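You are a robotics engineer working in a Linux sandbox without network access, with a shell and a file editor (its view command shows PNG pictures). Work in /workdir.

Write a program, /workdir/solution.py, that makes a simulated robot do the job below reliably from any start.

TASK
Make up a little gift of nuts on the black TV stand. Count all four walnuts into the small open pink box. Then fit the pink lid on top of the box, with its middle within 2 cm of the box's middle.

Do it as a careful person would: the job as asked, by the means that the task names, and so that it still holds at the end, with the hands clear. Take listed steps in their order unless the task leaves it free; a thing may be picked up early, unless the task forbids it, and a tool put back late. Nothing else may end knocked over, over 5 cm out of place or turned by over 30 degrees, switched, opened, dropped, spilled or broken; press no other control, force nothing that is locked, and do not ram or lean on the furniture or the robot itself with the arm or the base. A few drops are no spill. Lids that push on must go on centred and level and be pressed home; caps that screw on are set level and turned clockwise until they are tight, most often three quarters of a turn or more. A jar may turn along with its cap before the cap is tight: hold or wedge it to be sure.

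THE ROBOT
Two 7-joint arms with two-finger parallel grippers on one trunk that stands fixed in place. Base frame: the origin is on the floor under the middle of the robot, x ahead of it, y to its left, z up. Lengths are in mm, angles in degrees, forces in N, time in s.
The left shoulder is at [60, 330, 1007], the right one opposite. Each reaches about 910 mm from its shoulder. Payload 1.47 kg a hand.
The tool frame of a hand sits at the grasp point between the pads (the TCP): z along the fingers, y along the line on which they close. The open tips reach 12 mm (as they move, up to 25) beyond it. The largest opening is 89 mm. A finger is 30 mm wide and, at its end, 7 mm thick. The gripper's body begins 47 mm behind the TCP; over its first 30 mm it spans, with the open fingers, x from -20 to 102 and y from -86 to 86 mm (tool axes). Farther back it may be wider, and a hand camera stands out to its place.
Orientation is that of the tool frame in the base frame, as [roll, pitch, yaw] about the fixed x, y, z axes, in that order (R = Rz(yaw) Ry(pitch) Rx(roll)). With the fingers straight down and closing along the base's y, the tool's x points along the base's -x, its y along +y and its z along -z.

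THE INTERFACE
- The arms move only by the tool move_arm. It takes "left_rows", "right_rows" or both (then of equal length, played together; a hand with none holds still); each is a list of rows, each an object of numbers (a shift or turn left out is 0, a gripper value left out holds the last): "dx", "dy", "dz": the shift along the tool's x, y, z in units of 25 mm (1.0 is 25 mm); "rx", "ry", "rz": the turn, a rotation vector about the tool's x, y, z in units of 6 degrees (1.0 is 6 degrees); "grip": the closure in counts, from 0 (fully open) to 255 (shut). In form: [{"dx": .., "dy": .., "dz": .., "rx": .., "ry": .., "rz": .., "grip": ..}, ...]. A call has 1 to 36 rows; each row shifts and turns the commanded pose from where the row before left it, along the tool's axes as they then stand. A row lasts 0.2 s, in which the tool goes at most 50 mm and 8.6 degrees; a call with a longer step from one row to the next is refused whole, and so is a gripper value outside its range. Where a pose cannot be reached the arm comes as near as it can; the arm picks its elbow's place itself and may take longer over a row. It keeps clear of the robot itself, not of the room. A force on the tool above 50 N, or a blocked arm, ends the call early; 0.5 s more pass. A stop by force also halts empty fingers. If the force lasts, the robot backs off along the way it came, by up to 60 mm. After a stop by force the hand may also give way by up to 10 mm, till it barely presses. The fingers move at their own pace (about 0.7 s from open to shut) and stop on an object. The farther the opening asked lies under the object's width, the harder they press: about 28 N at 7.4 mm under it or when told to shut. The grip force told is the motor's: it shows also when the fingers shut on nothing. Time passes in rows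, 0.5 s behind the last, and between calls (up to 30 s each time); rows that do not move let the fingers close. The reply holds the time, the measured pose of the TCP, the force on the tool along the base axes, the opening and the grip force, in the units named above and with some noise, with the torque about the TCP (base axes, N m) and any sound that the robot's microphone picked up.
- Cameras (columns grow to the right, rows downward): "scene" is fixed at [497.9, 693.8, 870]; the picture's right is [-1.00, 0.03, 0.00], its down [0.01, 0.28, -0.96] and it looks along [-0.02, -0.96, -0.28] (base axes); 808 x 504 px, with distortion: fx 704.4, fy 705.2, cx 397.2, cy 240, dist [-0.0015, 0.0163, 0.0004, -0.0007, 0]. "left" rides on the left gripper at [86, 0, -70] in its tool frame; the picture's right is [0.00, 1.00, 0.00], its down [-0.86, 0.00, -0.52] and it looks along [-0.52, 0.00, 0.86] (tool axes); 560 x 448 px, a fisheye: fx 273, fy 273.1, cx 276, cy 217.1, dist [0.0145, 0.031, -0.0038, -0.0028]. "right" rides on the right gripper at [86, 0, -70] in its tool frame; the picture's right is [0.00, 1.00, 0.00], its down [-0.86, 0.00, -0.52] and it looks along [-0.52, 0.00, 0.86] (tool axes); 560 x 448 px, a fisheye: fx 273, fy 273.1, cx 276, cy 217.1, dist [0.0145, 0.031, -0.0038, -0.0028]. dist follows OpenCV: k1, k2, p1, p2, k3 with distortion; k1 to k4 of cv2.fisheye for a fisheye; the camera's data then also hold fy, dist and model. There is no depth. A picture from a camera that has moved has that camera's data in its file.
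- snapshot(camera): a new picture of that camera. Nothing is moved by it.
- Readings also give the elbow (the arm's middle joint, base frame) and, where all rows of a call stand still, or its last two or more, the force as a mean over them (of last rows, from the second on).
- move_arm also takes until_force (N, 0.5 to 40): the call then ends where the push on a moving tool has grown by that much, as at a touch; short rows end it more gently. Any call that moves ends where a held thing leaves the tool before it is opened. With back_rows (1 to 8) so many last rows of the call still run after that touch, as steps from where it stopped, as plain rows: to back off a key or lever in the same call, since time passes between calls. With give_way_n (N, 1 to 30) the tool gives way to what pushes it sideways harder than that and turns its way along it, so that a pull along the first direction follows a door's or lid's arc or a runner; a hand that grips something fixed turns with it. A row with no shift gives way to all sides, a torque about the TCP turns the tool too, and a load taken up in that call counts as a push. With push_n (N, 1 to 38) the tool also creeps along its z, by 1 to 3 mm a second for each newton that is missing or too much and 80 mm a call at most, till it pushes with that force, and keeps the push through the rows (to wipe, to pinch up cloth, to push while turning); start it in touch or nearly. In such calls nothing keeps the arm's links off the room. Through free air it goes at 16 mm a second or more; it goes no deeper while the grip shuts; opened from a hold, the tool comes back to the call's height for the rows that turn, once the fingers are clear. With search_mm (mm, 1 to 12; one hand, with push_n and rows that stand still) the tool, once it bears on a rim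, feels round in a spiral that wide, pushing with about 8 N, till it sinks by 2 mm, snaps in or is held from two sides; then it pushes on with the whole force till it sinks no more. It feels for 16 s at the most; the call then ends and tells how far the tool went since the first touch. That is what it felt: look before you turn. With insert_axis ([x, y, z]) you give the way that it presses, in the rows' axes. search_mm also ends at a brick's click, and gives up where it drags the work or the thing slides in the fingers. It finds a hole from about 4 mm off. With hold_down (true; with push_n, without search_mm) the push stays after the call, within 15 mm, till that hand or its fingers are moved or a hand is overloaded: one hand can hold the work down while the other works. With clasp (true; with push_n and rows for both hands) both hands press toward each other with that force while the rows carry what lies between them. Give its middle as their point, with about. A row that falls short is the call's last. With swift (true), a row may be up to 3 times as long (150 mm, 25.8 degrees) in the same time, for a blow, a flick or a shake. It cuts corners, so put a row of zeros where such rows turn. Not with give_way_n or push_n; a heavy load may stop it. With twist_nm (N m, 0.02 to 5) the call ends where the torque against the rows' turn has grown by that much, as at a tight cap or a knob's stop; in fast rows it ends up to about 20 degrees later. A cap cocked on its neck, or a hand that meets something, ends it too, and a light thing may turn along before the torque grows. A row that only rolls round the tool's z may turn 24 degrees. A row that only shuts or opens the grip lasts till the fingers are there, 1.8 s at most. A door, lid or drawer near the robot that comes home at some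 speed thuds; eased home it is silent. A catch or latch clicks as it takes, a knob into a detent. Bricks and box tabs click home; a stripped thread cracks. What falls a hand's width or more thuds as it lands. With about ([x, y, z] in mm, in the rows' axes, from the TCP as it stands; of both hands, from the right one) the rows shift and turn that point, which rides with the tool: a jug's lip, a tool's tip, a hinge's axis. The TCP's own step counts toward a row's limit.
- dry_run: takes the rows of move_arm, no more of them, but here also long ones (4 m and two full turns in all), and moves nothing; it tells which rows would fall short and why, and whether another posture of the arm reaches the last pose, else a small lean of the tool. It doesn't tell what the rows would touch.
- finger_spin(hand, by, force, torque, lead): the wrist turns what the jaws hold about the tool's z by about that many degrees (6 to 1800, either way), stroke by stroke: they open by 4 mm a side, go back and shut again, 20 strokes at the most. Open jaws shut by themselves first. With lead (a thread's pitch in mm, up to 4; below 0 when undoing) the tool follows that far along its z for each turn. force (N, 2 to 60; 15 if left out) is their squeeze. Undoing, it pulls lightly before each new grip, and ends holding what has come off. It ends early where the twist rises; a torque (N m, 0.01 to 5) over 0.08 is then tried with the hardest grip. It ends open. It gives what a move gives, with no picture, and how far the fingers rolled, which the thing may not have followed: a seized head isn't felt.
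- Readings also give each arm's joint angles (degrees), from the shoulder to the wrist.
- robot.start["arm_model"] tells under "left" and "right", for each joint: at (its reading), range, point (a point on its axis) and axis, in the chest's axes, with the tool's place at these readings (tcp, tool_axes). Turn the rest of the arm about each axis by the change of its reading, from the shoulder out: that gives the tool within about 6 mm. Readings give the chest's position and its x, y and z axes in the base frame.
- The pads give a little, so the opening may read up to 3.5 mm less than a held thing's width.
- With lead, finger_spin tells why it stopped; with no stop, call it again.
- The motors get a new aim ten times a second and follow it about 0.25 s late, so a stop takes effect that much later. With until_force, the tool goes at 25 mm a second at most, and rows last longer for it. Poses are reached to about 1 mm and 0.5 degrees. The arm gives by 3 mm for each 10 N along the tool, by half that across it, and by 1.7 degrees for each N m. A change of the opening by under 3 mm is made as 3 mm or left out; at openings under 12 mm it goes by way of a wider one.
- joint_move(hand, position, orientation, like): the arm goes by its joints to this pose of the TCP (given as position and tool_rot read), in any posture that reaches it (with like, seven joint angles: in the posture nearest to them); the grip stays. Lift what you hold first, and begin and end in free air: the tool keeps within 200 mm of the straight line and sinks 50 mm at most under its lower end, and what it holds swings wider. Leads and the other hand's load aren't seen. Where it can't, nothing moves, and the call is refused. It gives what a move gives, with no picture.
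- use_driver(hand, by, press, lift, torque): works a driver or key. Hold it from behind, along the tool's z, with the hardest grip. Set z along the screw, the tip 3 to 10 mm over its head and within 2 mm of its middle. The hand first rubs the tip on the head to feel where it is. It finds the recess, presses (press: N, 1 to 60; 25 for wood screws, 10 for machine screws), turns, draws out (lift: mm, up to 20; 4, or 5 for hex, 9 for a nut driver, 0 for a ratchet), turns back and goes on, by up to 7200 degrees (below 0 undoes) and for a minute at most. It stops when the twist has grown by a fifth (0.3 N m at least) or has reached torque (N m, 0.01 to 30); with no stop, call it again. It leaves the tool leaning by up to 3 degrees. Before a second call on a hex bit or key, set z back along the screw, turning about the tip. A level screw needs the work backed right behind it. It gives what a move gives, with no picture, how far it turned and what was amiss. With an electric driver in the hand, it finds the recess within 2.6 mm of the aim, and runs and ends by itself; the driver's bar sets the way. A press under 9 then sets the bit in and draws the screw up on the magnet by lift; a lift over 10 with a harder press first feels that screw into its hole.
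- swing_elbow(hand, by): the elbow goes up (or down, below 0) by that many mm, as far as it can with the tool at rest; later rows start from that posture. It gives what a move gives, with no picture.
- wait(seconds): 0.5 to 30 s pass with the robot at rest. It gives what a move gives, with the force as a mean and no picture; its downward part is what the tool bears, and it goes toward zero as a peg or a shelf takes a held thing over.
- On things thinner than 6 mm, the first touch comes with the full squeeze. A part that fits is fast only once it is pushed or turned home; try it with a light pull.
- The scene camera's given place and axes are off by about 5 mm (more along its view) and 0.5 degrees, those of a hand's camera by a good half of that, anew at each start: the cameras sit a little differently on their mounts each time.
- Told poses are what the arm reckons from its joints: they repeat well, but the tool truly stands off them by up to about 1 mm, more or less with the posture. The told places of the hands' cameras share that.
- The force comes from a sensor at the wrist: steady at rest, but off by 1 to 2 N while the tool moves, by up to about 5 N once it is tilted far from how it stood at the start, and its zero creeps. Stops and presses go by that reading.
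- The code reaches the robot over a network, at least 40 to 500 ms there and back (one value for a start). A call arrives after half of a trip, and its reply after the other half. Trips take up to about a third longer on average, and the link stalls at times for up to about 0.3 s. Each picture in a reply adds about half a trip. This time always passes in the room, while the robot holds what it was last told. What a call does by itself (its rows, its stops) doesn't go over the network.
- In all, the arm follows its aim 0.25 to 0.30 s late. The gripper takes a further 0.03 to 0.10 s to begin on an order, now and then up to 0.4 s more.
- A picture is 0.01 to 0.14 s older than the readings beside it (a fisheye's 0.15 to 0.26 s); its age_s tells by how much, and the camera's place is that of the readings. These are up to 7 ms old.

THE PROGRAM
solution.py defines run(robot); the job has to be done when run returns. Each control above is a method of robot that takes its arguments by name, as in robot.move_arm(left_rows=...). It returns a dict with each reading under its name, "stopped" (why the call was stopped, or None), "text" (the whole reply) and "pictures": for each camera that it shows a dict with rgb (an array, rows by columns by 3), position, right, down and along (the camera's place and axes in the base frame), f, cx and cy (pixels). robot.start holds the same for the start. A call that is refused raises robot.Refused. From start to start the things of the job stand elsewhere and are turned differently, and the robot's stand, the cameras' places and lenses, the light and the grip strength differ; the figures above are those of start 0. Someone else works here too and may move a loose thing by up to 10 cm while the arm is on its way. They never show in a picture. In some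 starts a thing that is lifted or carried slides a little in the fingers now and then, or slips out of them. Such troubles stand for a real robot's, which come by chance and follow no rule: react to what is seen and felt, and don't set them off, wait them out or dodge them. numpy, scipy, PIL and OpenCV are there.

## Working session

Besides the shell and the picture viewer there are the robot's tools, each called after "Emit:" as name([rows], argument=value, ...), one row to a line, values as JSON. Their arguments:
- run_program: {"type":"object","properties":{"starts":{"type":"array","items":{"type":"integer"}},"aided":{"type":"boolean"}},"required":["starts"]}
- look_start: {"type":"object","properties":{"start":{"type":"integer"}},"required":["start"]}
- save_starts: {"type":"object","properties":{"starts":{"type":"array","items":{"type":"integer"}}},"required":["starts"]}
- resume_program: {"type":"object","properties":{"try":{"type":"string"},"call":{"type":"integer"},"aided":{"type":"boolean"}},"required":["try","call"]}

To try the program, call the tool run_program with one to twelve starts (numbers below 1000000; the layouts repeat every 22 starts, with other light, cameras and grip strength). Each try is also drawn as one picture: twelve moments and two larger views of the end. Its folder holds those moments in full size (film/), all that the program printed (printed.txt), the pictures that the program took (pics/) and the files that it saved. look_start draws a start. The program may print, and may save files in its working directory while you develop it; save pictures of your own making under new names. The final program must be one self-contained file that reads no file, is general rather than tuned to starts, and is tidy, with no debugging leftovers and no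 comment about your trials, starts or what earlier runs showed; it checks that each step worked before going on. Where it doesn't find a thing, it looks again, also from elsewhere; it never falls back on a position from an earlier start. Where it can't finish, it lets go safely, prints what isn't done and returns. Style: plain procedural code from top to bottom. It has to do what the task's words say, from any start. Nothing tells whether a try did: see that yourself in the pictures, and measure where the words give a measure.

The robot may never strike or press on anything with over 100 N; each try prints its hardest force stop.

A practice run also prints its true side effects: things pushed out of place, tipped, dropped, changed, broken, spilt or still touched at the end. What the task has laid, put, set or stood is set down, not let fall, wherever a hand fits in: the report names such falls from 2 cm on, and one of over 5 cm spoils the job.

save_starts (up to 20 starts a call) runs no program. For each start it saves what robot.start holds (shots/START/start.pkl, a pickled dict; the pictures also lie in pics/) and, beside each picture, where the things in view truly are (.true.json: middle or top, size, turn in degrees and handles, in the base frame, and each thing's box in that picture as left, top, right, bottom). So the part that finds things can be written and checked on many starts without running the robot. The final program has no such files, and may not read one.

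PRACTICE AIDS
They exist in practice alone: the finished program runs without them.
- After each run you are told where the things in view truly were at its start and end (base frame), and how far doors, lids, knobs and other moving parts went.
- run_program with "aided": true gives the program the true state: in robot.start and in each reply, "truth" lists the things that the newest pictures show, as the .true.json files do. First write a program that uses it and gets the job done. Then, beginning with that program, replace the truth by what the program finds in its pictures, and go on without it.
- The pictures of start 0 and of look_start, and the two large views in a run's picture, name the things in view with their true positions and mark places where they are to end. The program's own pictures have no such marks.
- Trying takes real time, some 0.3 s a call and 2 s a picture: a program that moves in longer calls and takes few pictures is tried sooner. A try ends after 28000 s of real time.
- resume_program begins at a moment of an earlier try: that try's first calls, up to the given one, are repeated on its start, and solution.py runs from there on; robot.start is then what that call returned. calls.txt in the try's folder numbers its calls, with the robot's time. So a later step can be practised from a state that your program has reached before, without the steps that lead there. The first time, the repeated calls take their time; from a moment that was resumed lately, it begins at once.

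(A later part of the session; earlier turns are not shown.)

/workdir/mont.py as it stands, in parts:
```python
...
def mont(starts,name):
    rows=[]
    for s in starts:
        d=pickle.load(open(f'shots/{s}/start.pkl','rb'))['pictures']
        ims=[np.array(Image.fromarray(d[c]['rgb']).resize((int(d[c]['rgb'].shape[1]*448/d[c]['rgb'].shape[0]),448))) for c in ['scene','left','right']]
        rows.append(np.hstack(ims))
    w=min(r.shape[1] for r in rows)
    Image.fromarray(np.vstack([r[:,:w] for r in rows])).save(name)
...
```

View /workdir/m1.png

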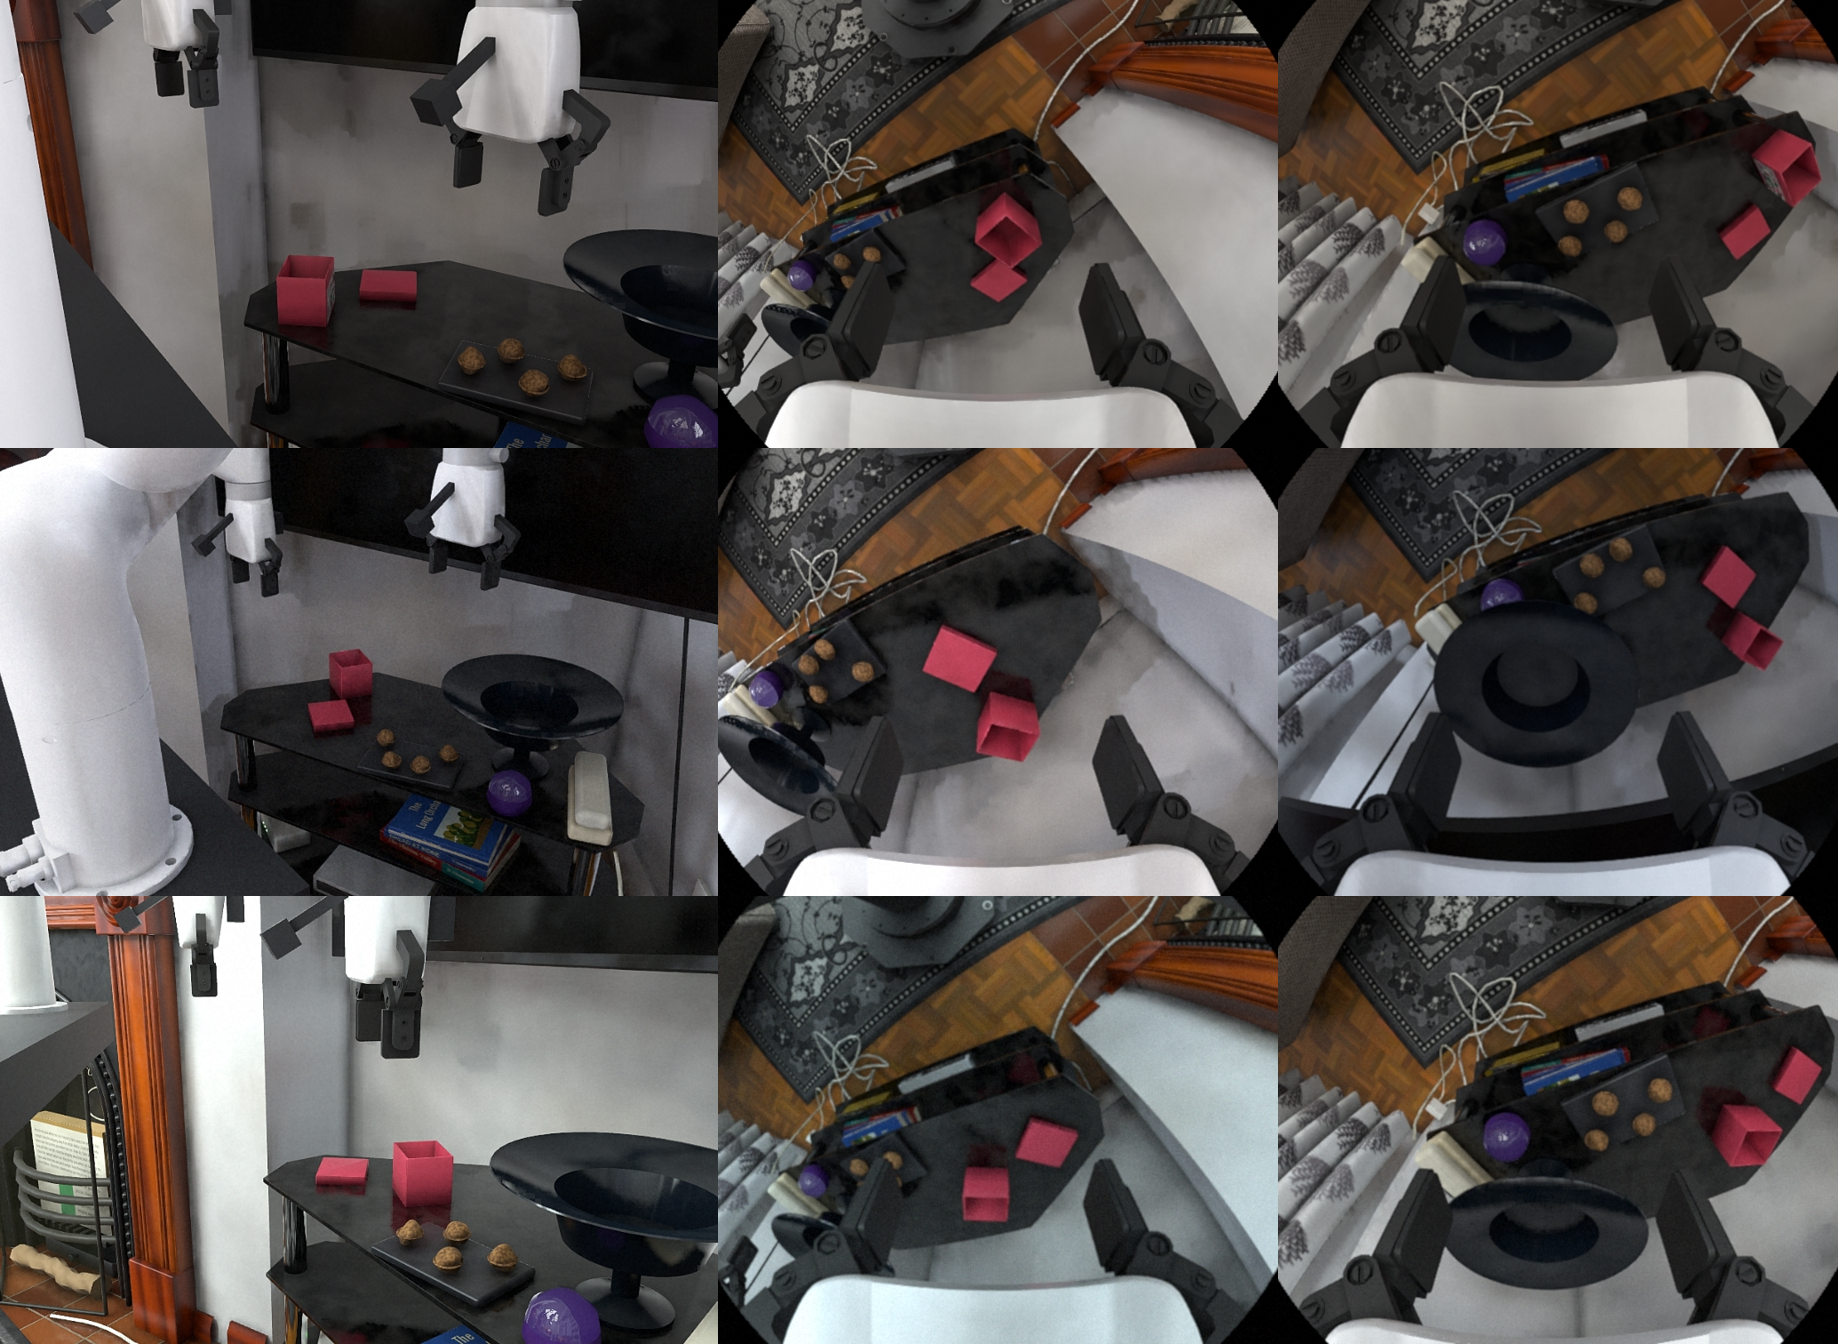

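View /workdir/m2.png

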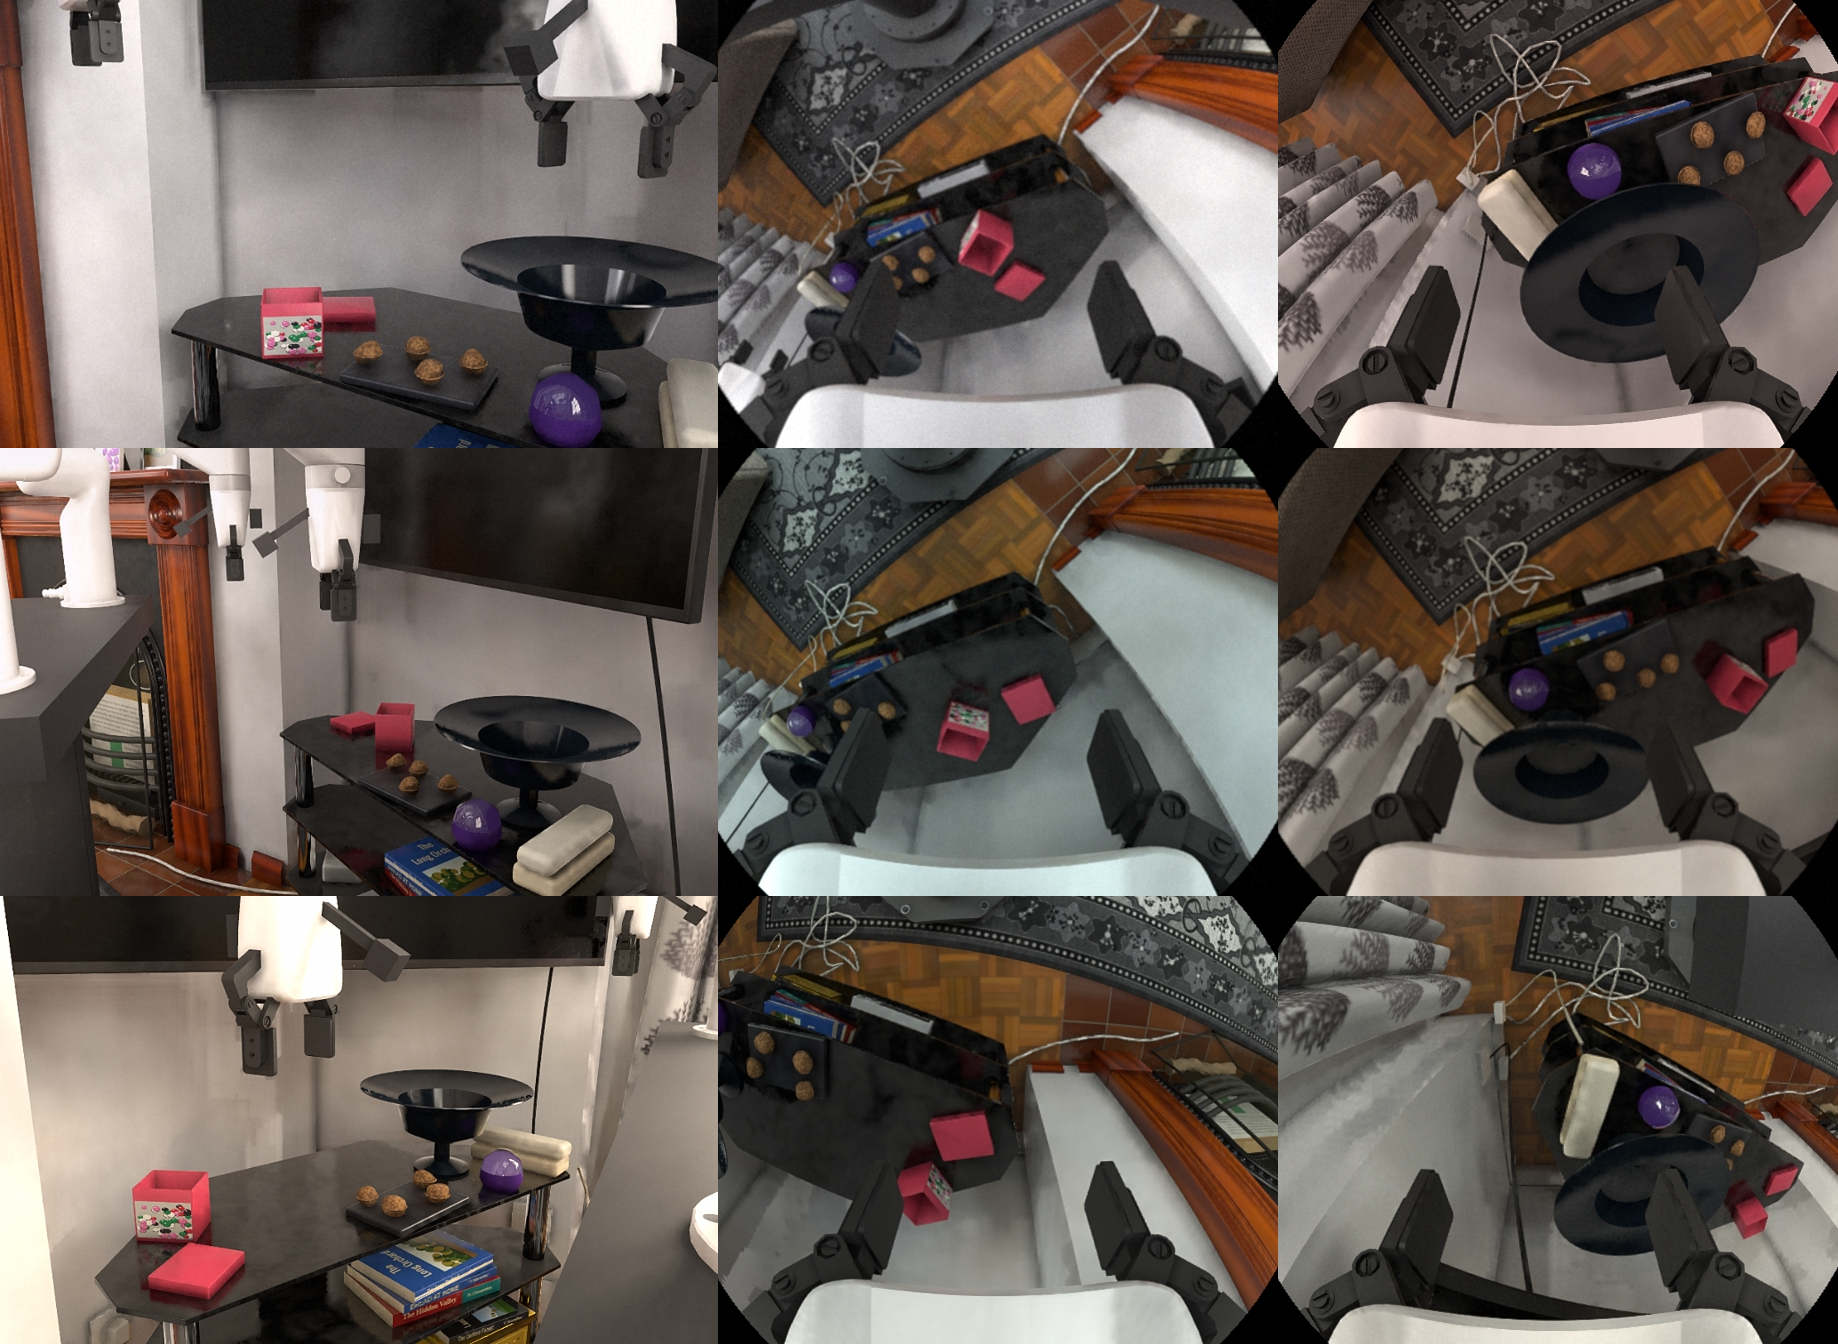

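View /workdir/m3.png

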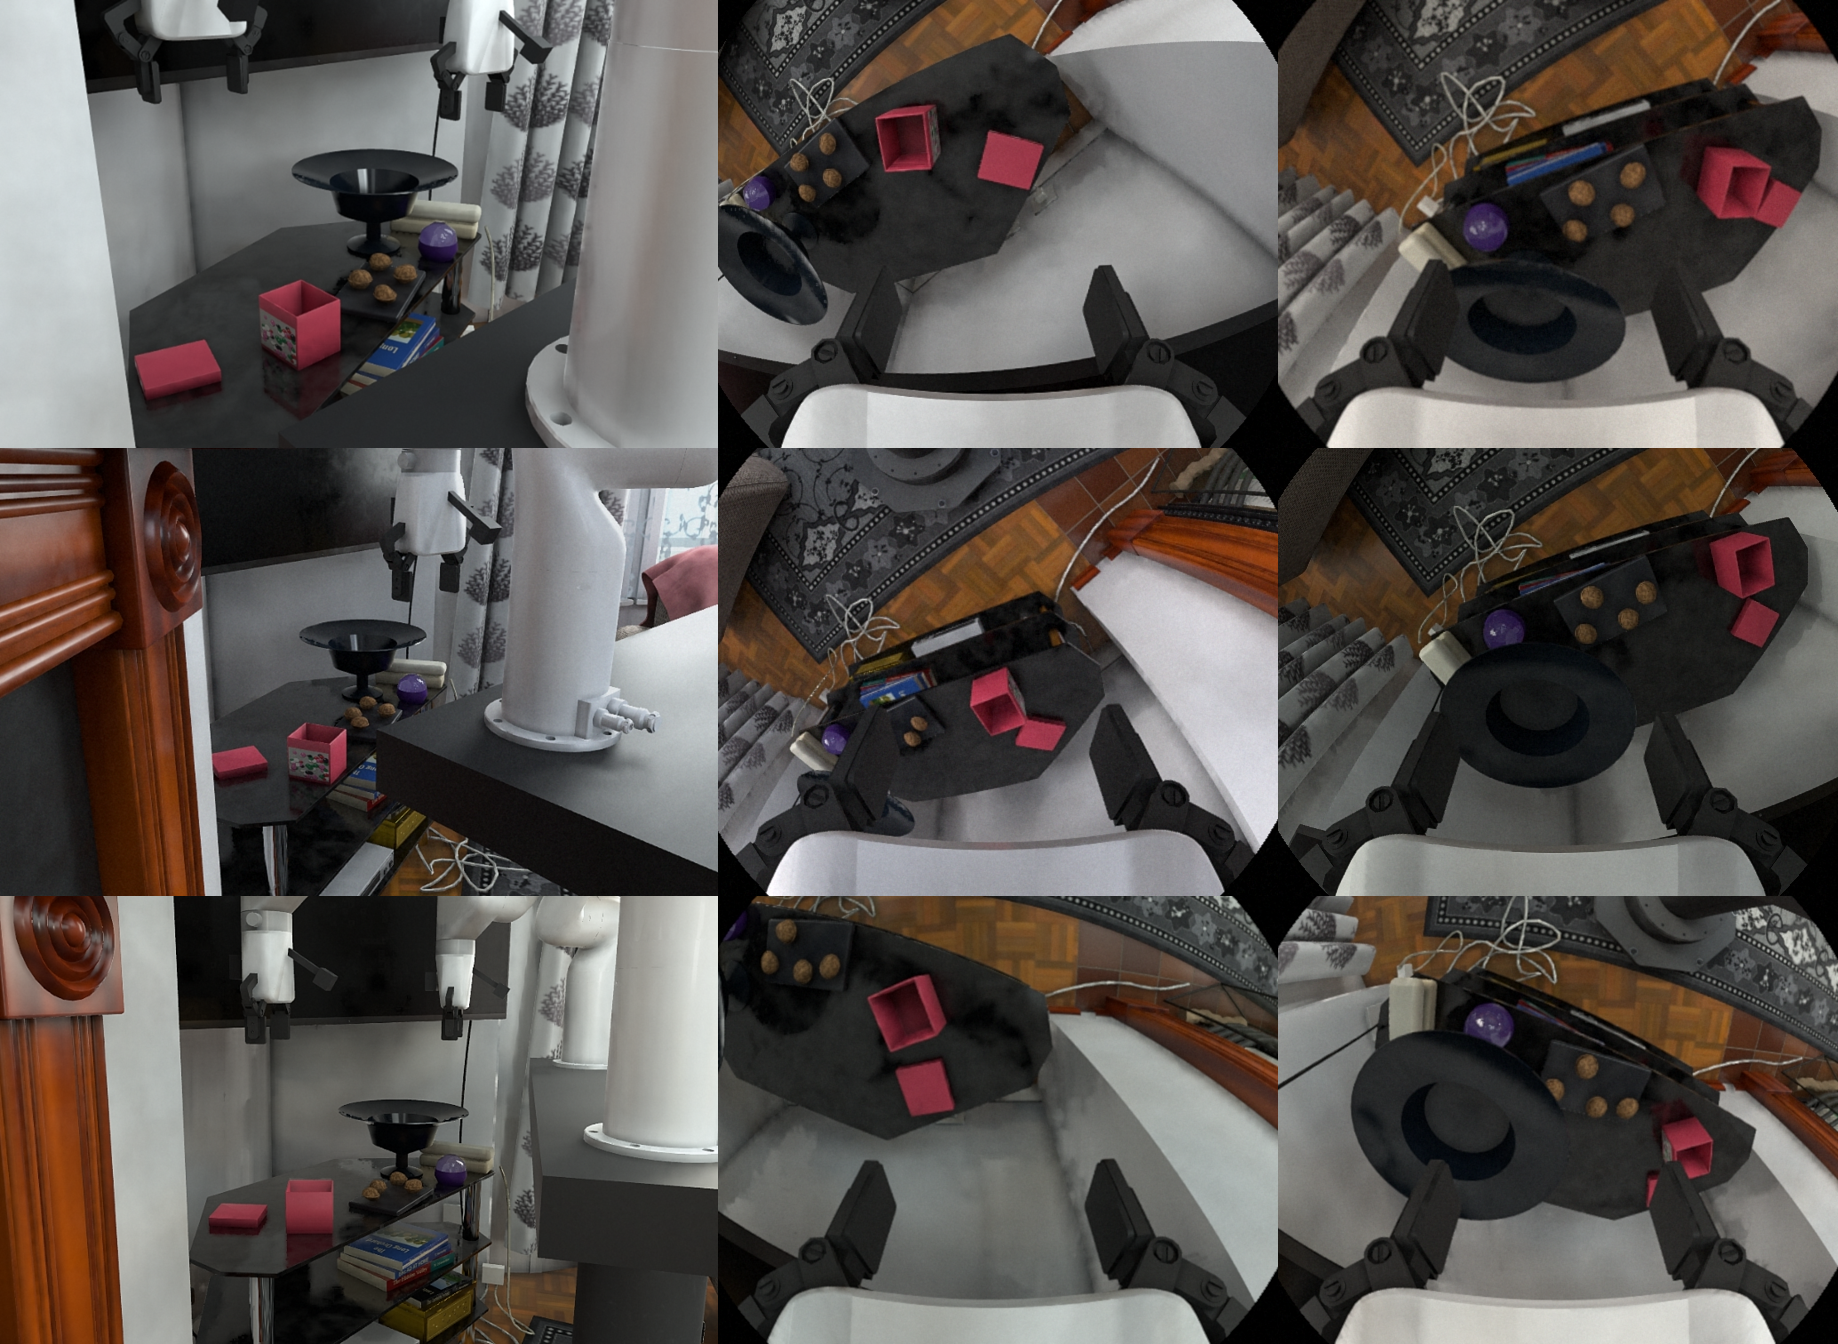

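```bash
cd /workdir; cat > lib.py <<'E'
import pickle,json,numpy as np,cv2
from scipy.spatial.transform import Rotation as Rot
def load(s): return pickle.load(open(f'shots/{s}/start.pkl','rb'))
def truth(s):
    T={}
    for c in ['scene','left','right']:
        for t in json.load(open(f'shots/{s}/pics/000_{c}.true.json'))['things']:
            T[(t['name'],tuple(t['centre']))]=t
    out={}
    for k in sorted(T): out.setdefault(k[0],[]).append(T[k])
    return out
def axes(p):
    A=np.array([p['right'],p['down'],p['along']],float)
    u,_,v=np.linalg.svd(A); return u@v
def project(p,P):
    P=np.asarray(P,float); c=(P-np.asarray(p['position']))@axes(p).T
    x,y,z=c[...,0],c[...,1],c[...,2]; k=p['dist']
    if p['model']=='fisheye':
        r=np.hypot(x,y)+1e-9; t=np.arctan2(r,z); t2=t*t
        s=t*(1+t2*(k[0]+t2*(k[1]+t2*(k[2]+t2*k[3]))))/r
        u,v=x*s,y*s
        u=np.where(t>1.45,1e4,u)
    else:
        z=np.maximum(z,1e-3);a,b=x/z,y/z; r2=a*a+b*b; s=1+r2*(k[0]+r2*(k[1]+r2*k[4]))
        u=a*s+2*k[2]*a*b+k[3]*(r2+2*a*a); v=b*s+k[2]*(r2+2*b*b)+2*k[3]*a*b
    return np.stack([p['cx']+p['f']*u,p['cy']+p['fy']*v],-1)
def rays(p,uv):
    uv=np.asarray(uv,float); a=(uv[...,0]-p['cx'])/p['f']; b=(uv[...,1]-p['cy'])/p['fy']; k=p['dist']
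    if p['model']=='fisheye':
        rd=np.hypot(a,b)+1e-9; t=rd.copy()
        for _ in range(12):
            t2=t*t; t=rd/(1+t2*(k[0]+t2*(k[1]+t2*(k[2]+t2*k[3]))))
        d=np.stack([a/rd*np.sin(t),b/rd*np.sin(t),np.cos(t)],-1)
    else:
        x,y=a.copy(),b.copy()
        for _ in range(8):
            r2=x*x+y*y; s=1+r2*(k[0]+r2*(k[1]+r2*k[4]))
            x,y=(a-2*k[2]*x*y-k[3]*(r2+2*x*x))/s,(b-k[2]*(r2+2*y*y)-2*k[3]*x*y)/s
        d=np.stack([x,y,np.ones_like(x)],-1); d/=np.linalg.norm(d,axis=-1,keepdims=True)
    return d@axes(p)
def hit(p,uv,z):
    d=rays(p,uv); o=np.asarray(p['position']); return o+d*((z-o[2])/d[...,2])[...,None]
def room(s):
    "base<-room transform (room = start 0 base)"
    b=truth(s)['pedestal bowl'][0]; R=Rot.from_euler('z',b['yaw']+114,degrees=True).as_matrix()
    t=np.array(b['centre'])-R@np.array([487,-420,537.]); return R,t
def inroom(s,p):
    R,t=room(s); q=dict(p); q['position']=R.T@(np.array(p['position'])-t)
    for k in ['right','down','along']: q[k]=R.T@np.array(p[k])
    return q
def ortho(p,z,x0,x1,y0,y1,mm=1.):
    xs=np.arange(x1,x0,-mm); ys=np.arange(y1,y0,-mm)
    X,Y=np.meshgrid(xs,ys,indexing='ij'); uv=project(p,np.stack([X,Y,np.full_like(X,z)],-1)).astype(np.float32)
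    return cv2.remap(p['rgb'],uv[...,0],uv[...,1],cv2.INTER_LINEAR)
E
cat > t1.py <<'E'
from lib import *
from PIL import Image
ims=[]
for s,c in [(0,'left'),(2,'right'),(21,'left'),(9,'left')]:
    p=inroom(s,load(s)['pictures'][c])
    im=ortho(p,460,200,1000,-700,400,1.25)
    im=(255*(im/255.)**0.6).astype(np.uint8).copy()
    for x in range(200,1001,100): cv2.putText(im,str(x),(0,int((1000-x)/1.25)),0,.4,(0,255,0)); cv2.line(im,(0,int((1000-x)/1.25)),(2000,int((1000-x)/1.25)),(0,120,0))
    for y in range(-700,401,100): cv2.putText(im,str(y),(int((400-y)/1.25),12),0,.4,(0,255,0)); cv2.line(im,(int((400-y)/1.25),0),(int((400-y)/1.25),2000),(0,120,0))
    ims.append(im)
Image.fromarray(np.vstack([np.hstack(ims[:2]),np.hstack(ims[2:])])).save('m1.png')
for s in range(22):
    R,t=room(s); T=truth(s)
    f=lambda n:(R.T@(np.array(T[n][0]['centre'])-t))[:2].round()
    sh=np.array([[60,330],[60,-330]])
    d=lambda c:np.linalg.norm(sh-np.array(c[:2]),axis=1).round()
    print(s,'robot',(R.T@-t)[:2].round(),T['pedestal bowl'][0]['yaw']+114,'box',f('bead box'),d(T['bead box'][0]['centre']),'lid',f('bead box lid'),d(T['bead box lid'][0]['centre']),'nuts',[d(w['centre']).tolist() for w in T['walnut']])
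E
python3 t1.py
```

```text
0 robot [0. 0.] 0.0 box [569. -20.] [618. 596.] lid [707.  25.] [715. 738.] nuts [[680.0, 381.0], [743.0, 412.0], [647.0, 440.0], [704.0, 454.0]]
1 robot [100. 300.] 45.0 box [609.  70.] [481. 702.] lid [705. -45.] [629. 800.] nuts [[668.0, 593.0], [732.0, 584.0], [722.0, 640.0], [786.0, 643.0]]
2 robot [100. 300.] 45.0 box [751. -86.] [688. 849.] lid [618. -59.] [601. 714.] nuts [[684.0, 574.0], [732.0, 584.0], [682.0, 638.0], [786.0, 643.0]]
3 robot [ 50. 199.] 45.0 box [646. -97.] [583. 787.] lid [652.  52.] [470. 803.] nuts [[580.0, 618.0], [639.0, 594.0], [635.0, 657.0], [695.0, 647.0]]
4 robot [ -1. 199.] 45.0 box [534. -45.] [506. 727.] lid [683. -90.] [630. 875.] nuts [[586.0, 671.0], [649.0, 642.0], [651.0, 706.0], [708.0, 695.0]]
5 robot [100. 300.] 45.0 box [644. -89.] [639. 744.] lid [698.  41.] [553. 789.] nuts [[732.0, 584.0], [675.0, 629.0], [722.0, 640.0], [786.0, 643.0]]
6 robot [ -0. 250.] 45.0 box [550. -32.] [546. 741.] lid [717. -30.] [645. 908.] nuts [[641.0, 676.0], [698.0, 657.0], [698.0, 718.0], [756.0, 712.0]]
7 robot [100. 300.] 45.0 box [579.  89.] [450. 673.] lid [732. -87.] [679. 831.] nuts [[668.0, 593.0], [732.0, 584.0], [722.0, 640.0], [786.0, 643.0]]
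8 robot [0. 0.] 0.0 box [731.  -1.] [748. 747.] lid [619.  78.] [613. 692.] nuts [[680.0, 381.0], [743.0, 412.0], [647.0, 440.0], [690.0, 483.0]]
9 robot [ 49. 250.] 45.0 box [569. -57.] [554. 711.] lid [713.  14.] [577. 856.] nuts [[626.0, 618.0], [689.0, 610.0], [684.0, 670.0], [745.0, 666.0]]
10 robot [0. 0.] 0.0 box [608.  83.] [601. 686.] lid [687. -48.] [732. 687.] nuts [[680.0, 381.0], [743.0, 412.0], [652.0, 458.0], [704.0, 454.0]]
11 robot [100. 199.] 45.0 box [559. -81.] [506. 651.] lid [592.  42.] [411. 694.] nuts [[577.0, 545.0], [633.0, 546.0], [623.0, 608.0], [687.0, 600.0]]
12 robot [ 49. 250.] 45.0 box [600.  33.] [492. 744.] lid [699. -83.] [644. 843.] nuts [[617.0, 611.0], [689.0, 610.0], [684.0, 670.0], [745.0, 666.0]]
13 robot [ 50. 199.] 45.0 box [ 630. -139.] [610. 773.] lid [669.  20.] [505. 816.] nuts [[580.0, 618.0], [639.0, 594.0], [635.0, 657.0], [695.0, 647.0]]
14 robot [ -0. 250.] 45.0 box [552.  -4.] [524. 743.] lid [701. -21.] [628. 892.] nuts [[645.0, 690.0], [698.0, 657.0], [698.0, 718.0], [756.0, 712.0]]
15 robot [100. 300.] 45.0 box [725.  -1.] [603. 817.] lid [568.  21.] [507. 659.] nuts [[684.0, 577.0], [732.0, 584.0], [722.0, 640.0], [786.0, 643.0]]
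16 robot [100. 300.] 45.0 box [ 621. -149.] [685. 733.] lid [636. -15.] [569. 729.] nuts [[668.0, 593.0], [732.0, 584.0], [722.0, 640.0], [786.0, 643.0]]
17 robot [100. 250.] 45.0 box [565.  13.] [467. 657.] lid [682.  13.] [526. 774.] nuts [[607.0, 574.0], [683.0, 563.0], [672.0, 622.0], [736.0, 620.0]]
18 robot [100. 249.] 45.0 box [660. -68.] [582. 752.] lid [609.  52.] [452. 705.] nuts [[604.0, 559.0], [683.0, 563.0], [672.0, 622.0], [736.0, 620.0]]
19 robot [100. 249.] 45.0 box [ 625. -146.] [637. 726.] lid [517. -67.] [527. 610.] nuts [[620.0, 592.0], [683.0, 563.0], [672.0, 622.0], [736.0, 620.0]]
20 robot [100. 249.] 45.0 box [610.  72.] [436. 708.] lid [ 698. -118.] [645. 795.] nuts [[615.0, 599.0], [683.0, 563.0], [672.0, 622.0], [736.0, 620.0]]
21 robot [50. 50.] 0.0 box [584. -41.] [634. 531.] lid [723. -39.] [743. 659.] nuts [[698.0, 322.0], [761.0, 360.0], [716.0, 395.0], [674.0, 408.0]]
```

View /workdir/m1.png

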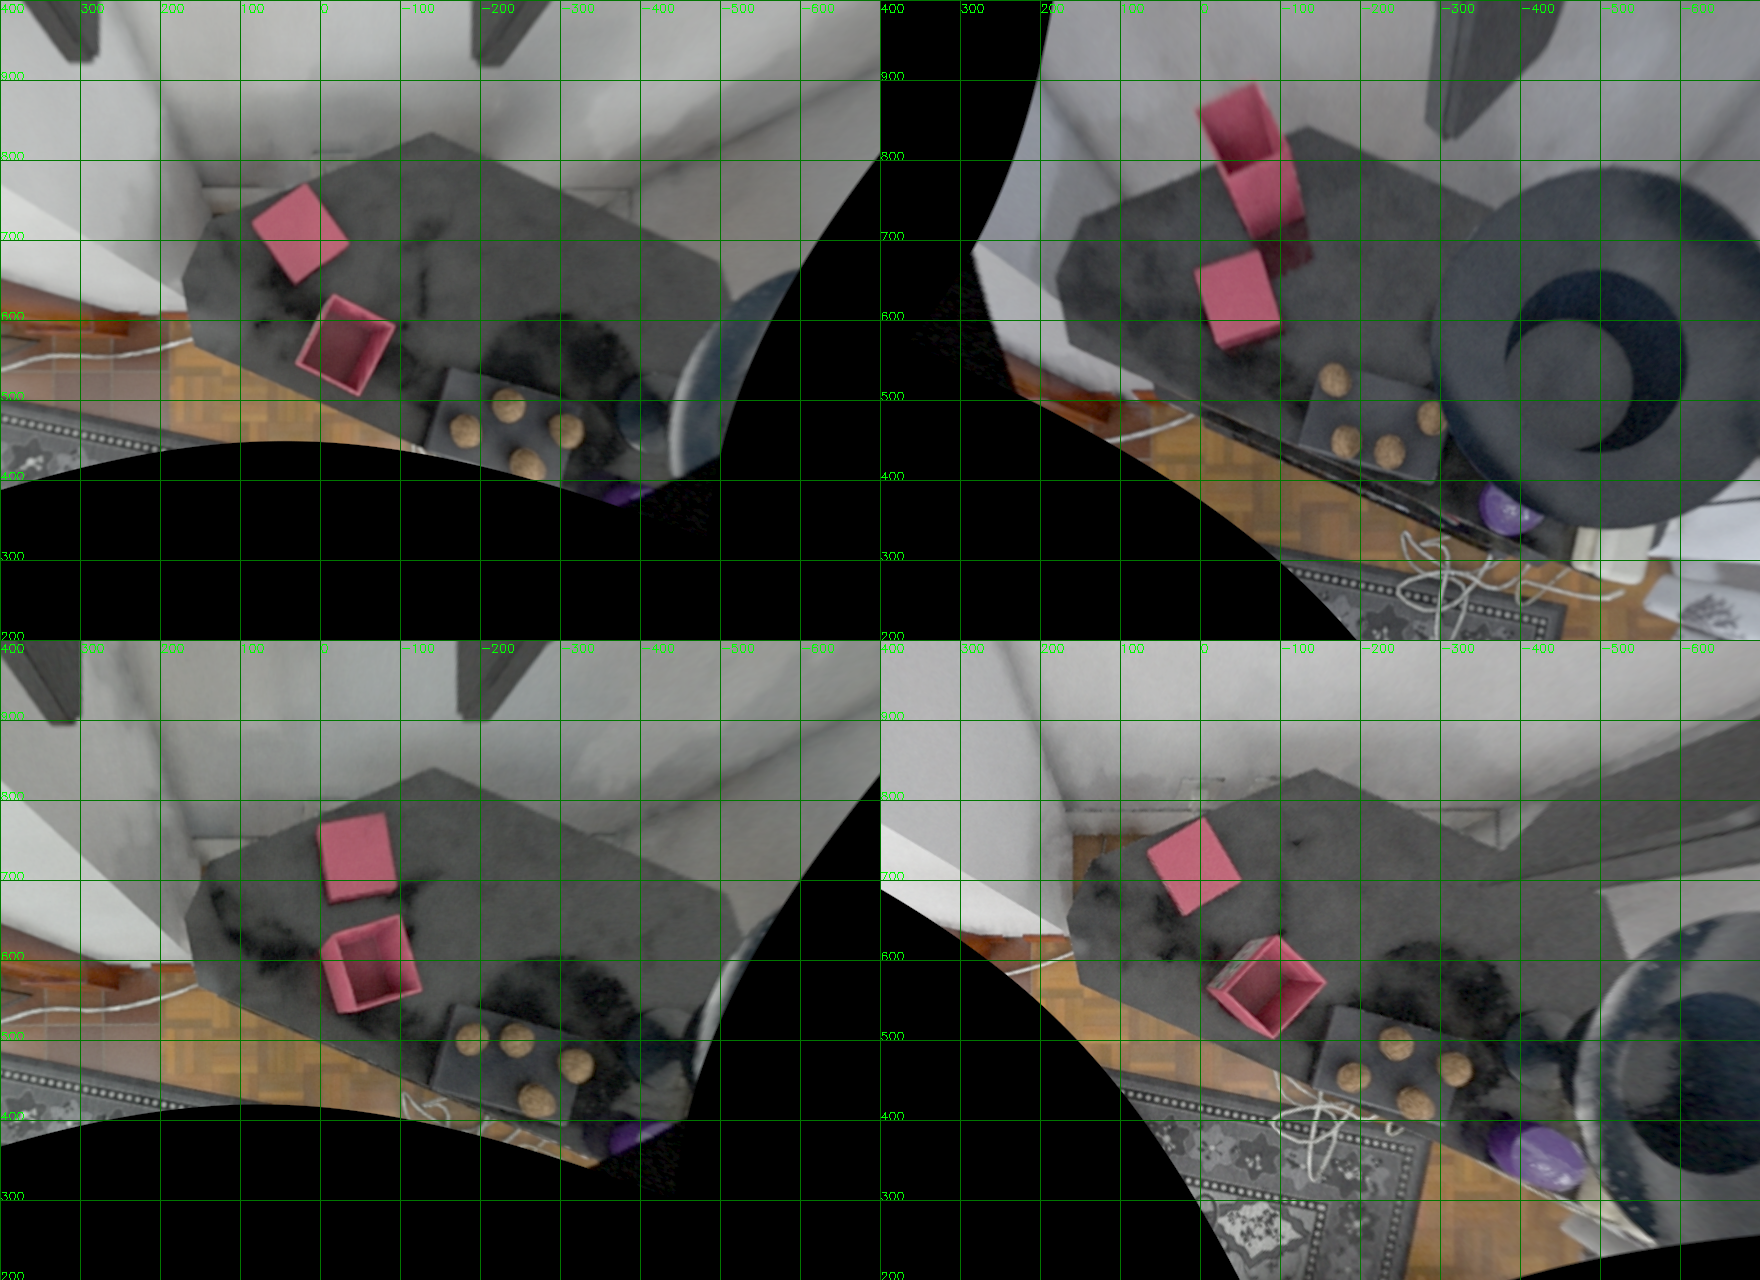

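```bash
cd /workdir; cat > t2.py <<'E'
from lib import *
k=504/448
def tri(obs):
    A=np.zeros((3,3));b=np.zeros(3)
    L=[]
    for s,uv in obs:
        p=inroom(s,load(s)['pictures']['scene']); d=rays(p,np.array(uv)*k); M=np.eye(3)-np.outer(d,d); A+=M;b+=M@p['position'];L.append((M,p['position']))
    x=np.linalg.solve(A,b); return x.round(),[np.linalg.norm(M@(x-o)).round() for M,o in L]
print('TV left bottom',tri([(1,(252,56)),(4,(205,91)),(2,(272,533-448)),(3,(428,963-896))]))
print('TV right bottom',tri([(5,(698,622-448)),(8,(600,966-896)),(21,(505,1020-896))]))
def vline(obs):
    A=np.zeros((2,2));b=np.zeros(2)
    for s,uv in obs:
        p=inroom(s,load(s)['pictures']['scene']); d=rays(p,np.array(uv)*k)[:2]; d/=np.linalg.norm(d); M=np.eye(2)-np.outer(d,d); A+=M;b+=M@p['position'][:2]
    return np.linalg.solve(A,b).round()
print('chimney corner',vline([(1,(208,180)),(4,(148,150)),(3,(263,1050-896)),(5,(281,650-448)),(9,(112,200)),(21,(183,1100-896)),(8,(8,1100-896))]))
print('alcove corner',vline([(1,(262,150)),(3,(350,1050-896)),(5,(350,650-448))]))
print('back right corner',vline([(9,(186,180)),(8,(320,1100-896)),(21,(272,1100-896))]))
E
python3 t2.py
cat > kin.py <<'E'
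from lib import *
def rotm(a,t):
    a=np.asarray(a)/np.linalg.norm(a); K=np.array([[0,-a[2],a[1]],[a[2],0,-a[0]],[-a[1],a[0],0]]); return np.eye(3)+np.sin(t)*K+(1-np.cos(t))*K@K
def fk(m,q):
    R=np.eye(3);t=np.array([0,0,1007.]);P=[];A=[]
    for i in range(7):
        p=np.array(m['point'][i]);a=np.array(m['axis'][i]); P.append(R@p+t);A.append(R@a)
        Ri=rotm(a,np.radians(q[i]-m['at'][i])); t=t+R@(p-Ri@p); R=R@Ri
    return R@np.array(m['tcp'])+t,R@np.array(m['tool_axes']).T,np.array(P),np.array(A)
if __name__=='__main__':
    for s in range(0,40):
        d=load(s)
        print(s,d['left_joint angles'],d['right_joint angles'])
    m=load(0)['arm_model']
    for h in m:
        p,R,P,A=fk(m[h],np.zeros(7)); print(h,p.round(1),R.round(2),P.round(1),A.round(2),sep='\n')
        for s in (1,5,8):
            d=load(s);p,R,P,A=fk(m[h],d[h+'_joint angles']);print(p,d[h+'_position'])
E
python3 kin.py
```

```text
TV left bottom (array([871., 138., 800.]), [np.float64(72.0), np.float64(84.0), np.float64(42.0), np.float64(122.0)])
TV right bottom (array([ 267., -641.,  811.]), [np.float64(4.0), np.float64(7.0), np.float64(8.0)])
chimney corner [667. 233.]
alcove corner [941. 223.]
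back right corner [ 980. -839.]
0 [12.6, 45.2, 19.5, 78.7, -16.1, 58.8, -144.9] [58.6, -30.1, -37.2, 160.0, -24.3, 47.4, -137.8]
1 [57.8, -10.2, -30.6, 156.1, -9.5, 33.1, -144.5] [-19.0, 26.6, 36.9, 128.0, -29.0, 33.6, -140.4]
2 [-16.6, 25.4, 36.0, 127.9, -26.9, 34.0, -140.6] [-35.0, 45.5, 60.7, 98.0, -44.0, 63.6, -140.5]
3 [48.7, -14.4, -31.0, 166.7, -16.6, 26.7, -146.6] [-2.3, 24.7, 28.8, 127.5, -22.0, 32.5, -137.0]
4 [44.4, -28.8, -24.1, 162.8, -16.2, 45.0, -145.5] [-25.9, 50.5, 46.8, 98.1, -45.4, 52.2, -140.0]
5 [57.5, -10.1, -29.8, 155.2, -9.0, 33.9, -144.4] [-63.3, 32.8, 74.6, 133.8, -45.8, 46.8, -136.3]
6 [54.0, -19.3, -47.4, 158.0, -23.4, 37.7, -152.8] [-13.9, 32.9, 34.5, 118.5, -30.4, 37.5, -138.9]
7 [-8.2, 13.9, 28.1, 132.2, -11.1, 36.0, -151.8] [-23.2, 22.1, 40.0, 126.1, -22.7, 38.8, -147.3]
8 [-1.3, 18.2, 27.3, 136.3, -17.5, 28.5, -139.8] [-49.1, -17.9, -6.0, 163.4, -3.3, 34.4, 127.9]
9 [-31.3, 26.5, 39.9, 114.9, -23.2, 46.6, -158.1] [-0.9, 30.2, 26.1, 116.9, -21.2, 37.5, -140.9]
10 [-13.4, 33.1, 35.8, 97.5, -22.5, 56.7, -149.5] [63.6, -29.8, -62.1, 159.5, -40.1, 43.0, -143.3]
11 [45.8, -9.3, -18.7, 157.3, -5.7, 31.6, -147.9] [-38.9, 37.4, 63.6, 108.5, -39.1, 59.4, -138.4]
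12 [45.0, -24.7, -22.1, 159.9, -13.2, 44.0, -145.7] [-27.5, 23.5, 49.1, 118.7, -24.0, 48.0, -144.2]
13 [21.1, -0.7, 3.0, 164.0, 0.1, 16.6, -155.9] [-20.4, 38.5, 45.4, 95.4, -30.9, 59.4, -145.0]
14 [59.1, -20.3, -37.3, 160.5, -20.1, 37.7, -140.2] [-6.7, 38.8, 36.0, 93.9, -26.4, 56.0, -141.7]
15 [23.6, -2.0, 3.6, 159.4, 0.3, 22.6, -153.0] [-48.0, 41.8, 63.8, 111.7, -45.6, 56.7, -142.1]
16 [58.9, -15.7, -30.1, 152.3, -11.7, 41.9, -141.5] [-46.4, 45.3, 60.4, 110.8, -49.3, 54.6, -141.5]
17 [47.4, -11.6, -22.9, 160.1, -8.9, 31.0, -147.5] [-13.5, 18.3, 35.4, 125.8, -16.3, 40.2, -146.9]
18 [59.7, -19.8, -34.2, 156.2, -16.6, 41.5, -140.2] [-48.5, 26.6, 62.4, 135.0, -39.2, 38.8, -136.4]
19 [-13.1, 12.9, 28.2, 138.4, -12.0, 30.7, -155.1] [-43.2, 40.1, 58.2, 110.5, -42.5, 54.2, -144.1]
20 [50.3, -8.7, -28.5, 163.6, -10.1, 24.4, -148.7] [-38.6, 40.0, 52.7, 114.3, -43.4, 47.9, -140.9]
21 [11.0, 34.7, 23.9, 98.8, -17.4, 50.3, -137.6] [-52.8, -38.6, 62.7, 167.5, 51.0, 45.4, 142.8]
22 [-8.0, 49.0, 40.6, 81.1, -33.8, 62.2, -141.4] [66.1, -38.9, -59.2, 155.6, -41.2, 54.8, -139.6]
23 [21.1, -0.4, 4.8, 161.4, 0.1, 18.9, -154.2] [-24.8, 19.2, 47.7, 128.5, -21.9, 40.4, -141.7]
24 [39.2, -7.3, -7.9, 150.9, -1.7, 36.4, -147.3] [-43.9, 36.4, 62.7, 121.3, -44.0, 49.4, -134.4]
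25 [83.1, -31.8, -74.2, 152.7, -44.5, 46.4, -134.4] [-18.9, 36.3, -19.2, 84.3, 12.8, 61.6, 139.2]
26 [58.7, -17.6, -38.8, 162.7, -20.4, 32.9, -141.3] [-8.1, 41.3, 38.0, 85.9, -27.3, 62.4, -144.2]
27 [-35.7, 20.2, 52.1, 144.2, -35.9, 27.7, -132.7] [-22.2, 17.7, 41.9, 142.3, -26.7, 26.9, -137.5]
28 [-29.9, 29.5, 51.6, 132.3, 138.7, -35.6, 53.4] [-7.4, 33.4, 35.1, 104.4, -24.4, 49.9, -140.8]
29 [37.0, -4.5, -6.3, 152.8, -1.0, 31.6, -148.5] [-27.2, 29.7, 42.5, 126.0, -34.5, 36.3, -139.7]
30 [-19.7, 36.4, 42.1, 95.8, -27.7, 58.8, -148.3] [64.3, -22.4, -64.6, 161.1, -37.3, 34.7, -146.5]
31 [44.1, -4.9, -15.3, 155.8, -2.5, 28.9, -149.0] [-34.7, 48.0, 58.4, 99.6, -46.9, 60.2, -139.5]
32 [-19.2, 34.4, 41.7, 103.5, -28.1, 52.9, -145.0] [-50.2, -10.2, -5.3, 164.6, -2.1, 25.7, 126.8]
33 [45.2, -16.0, -19.6, 158.1, -8.8, 37.2, -146.8] [-49.2, 21.7, 69.7, 134.5, -31.2, 41.9, -136.7]
34 [-16.5, 19.7, 29.6, 137.2, -21.4, 27.0, -149.3] [-24.8, 20.2, 43.4, 135.4, -26.3, 32.3, -140.4]
35 [56.2, -7.1, -31.5, 160.2, -8.4, 26.2, -147.5] [-15.6, 21.8, 38.4, 127.5, -22.5, 37.2, -141.1]
36 [45.9, -16.1, -22.6, 160.9, -10.8, 34.4, -146.9] [-24.0, 39.1, 45.7, 106.1, -36.0, 50.3, -140.6]
37 [44.2, -12.8, -16.8, 156.0, -6.1, 36.5, -147.3] [-41.4, 36.1, 57.9, 108.7, -36.8, 56.2, -146.6]
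38 [-12.6, 23.1, 32.8, 110.1, -15.8, 51.3, -151.8] [-56.6, 38.3, 66.3, 123.7, -47.9, 50.0, -140.5]
39 [-6.4, 9.8, 25.6, 146.8, -10.1, 24.7, -152.0] [-16.8, 20.5, 36.5, 135.8, -24.8, 29.8, -140.3]
left
[ -40.9  330.1 1889.2]
[[-1.  0.  0.]
 [-0. -1.  0.]
 [ 0.  0.  1.]]
[[  60.   330.  1007. ]
 [  60.   330.  1007. ]
 [  60.   330.  1300. ]
 [ 112.5  330.  1300. ]
 [  35.1  330.  1642.4]
 [  35.1  330.  1642.4]
 [ -40.9  330.  1739.4]]
[[ 0.  0. -1.]
 [-0.  1.  0.]
 [-0. -0. -1.]
 [ 0.  1. -0.]
 [-0. -0. -1.]
 [-0.  1. -0.]
 [-0. -0. -1.]]
[351.75534753 170.82510618 811.23139214] [352.2, 170.9, 811.5]
[354.46982594 167.1596767  815.17841493] [354.5, 166.7, 815.0]
[443.86377971 129.9289361  758.47821995] [444.2, 129.9, 758.4]
right
[ -41.  -330.  1889.3]
[[-1. -0.  0.]
 [ 0. -1. -0.]
 [ 0. -0.  1.]]
[[  60.  -330.  1007. ]
 [  60.  -330.  1007. ]
 [  60.  -330.  1300. ]
 [ 112.5 -330.  1300. ]
 [  35.1 -330.  1642.4]
 [  35.1 -330.  1642.4]
 [ -41.  -330.  1739.5]]
[[ 0.  0.  1.]
 [ 0.  1.  0.]
 [ 0.  0.  1.]
 [ 0.  1.  0.]
 [ 0. -0.  1.]
 [-0.  1.  0.]
 [ 0. -0.  1.]]
[ 501.69596512 -178.27403053  755.70617674] [501.7, -178.5, 755.7]
[ 481.53056141 -249.10554235  803.27495553] [481.7, -249.2, 803.7]
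[ 230.76679968 -569.36544085  816.4217966 ] [230.6, -568.8, 816.0]
```

```bash
cd /workdir; cat > t3.py <<'E'
from lib import *
from PIL import Image
k=504/448
obs=[(1,(252,56)),(1,(715,100)),(4,(205,91)),(4,(500,88)),(2,(272,533-448)),(2,(715,610-448)),(3,(428,963-896)),(3,(715,970-896)),(5,(365,565-448)),(5,(690,622-448)),(8,(20,974-896)),(8,(540,966-896)),(21,(180,1030-896)),(21,(500,1020-896)),(9,(80,112)),(9,(430,62))]
from scipy.optimize import least_squares
L=[]
for s,uv in obs:
    p=inroom(s,load(s)['pictures']['scene']); L.append((p['position'],rays(p,np.array(uv)*k)))
def res(x):
    a=np.array([x[0],0,x[1]]);d=np.array([np.cos(x[2]),np.sin(x[2]),0]); o=[]
    for P,r in L:
        n=np.cross(d,P-a); n/=np.linalg.norm(n); o.append(704*n@r)
    return o
for x0 in [(800,800,1.),(900,800,1.4),(700,800,.7)]:
    r=least_squares(res,x0); print(r.x[:2],np.degrees(r.x[2]),np.round(r.fun))
x=r.x
ims=[]
for s,c in [(1,'scene'),(5,'scene'),(21,'scene'),(8,'scene'),(2,'right'),(9,'left'),(0,'left')]:
    p=inroom(s,load(s)['pictures'][c]); im=(255*(p['rgb']/255.)**0.6).astype(np.uint8).copy()
    for y in range(-900,400,100):
        P=np.array([x[0]+y/np.tan(x[2]),y,x[1]]); u=project(p,P)
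        if np.all(np.abs(u)<2000): u=tuple(u.round().astype(int).tolist()); cv2.circle(im,u,2,(0,255,0)); cv2.putText(im,str(y),u,0,.35,(0,255,0))
    ims.append(im)
o=np.zeros((504*2+448,1680,3),np.uint8)
for i in range(4): o[504*(i//2):504*(i//2+1),808*(i%2):808*(i%2+1)]=ims[i]
o[1008:]=np.hstack(ims[4:])
Image.fromarray(o).save('m1.png')
E
python3 t3.py
```

```text
[659.63797045 812.81780014] 60.64603817769725 [  6.   2.  -1.   0.   3.   8.  -3.   2.   1.  -4.   7.  -0.   3.  -3.
  -7. -14.]
[659.63845851 812.81775064] 60.64603233464372 [  6.   2.  -1.   0.   3.   8.  -3.   2.   1.  -4.   7.  -0.   3.  -3.
  -7. -14.]
[659.63845843 812.81775133] 60.646031480367405 [  6.   2.  -1.   0.   3.   8.  -3.   2.   1.  -4.   7.  -0.   3.  -3.
  -7. -14.]
```

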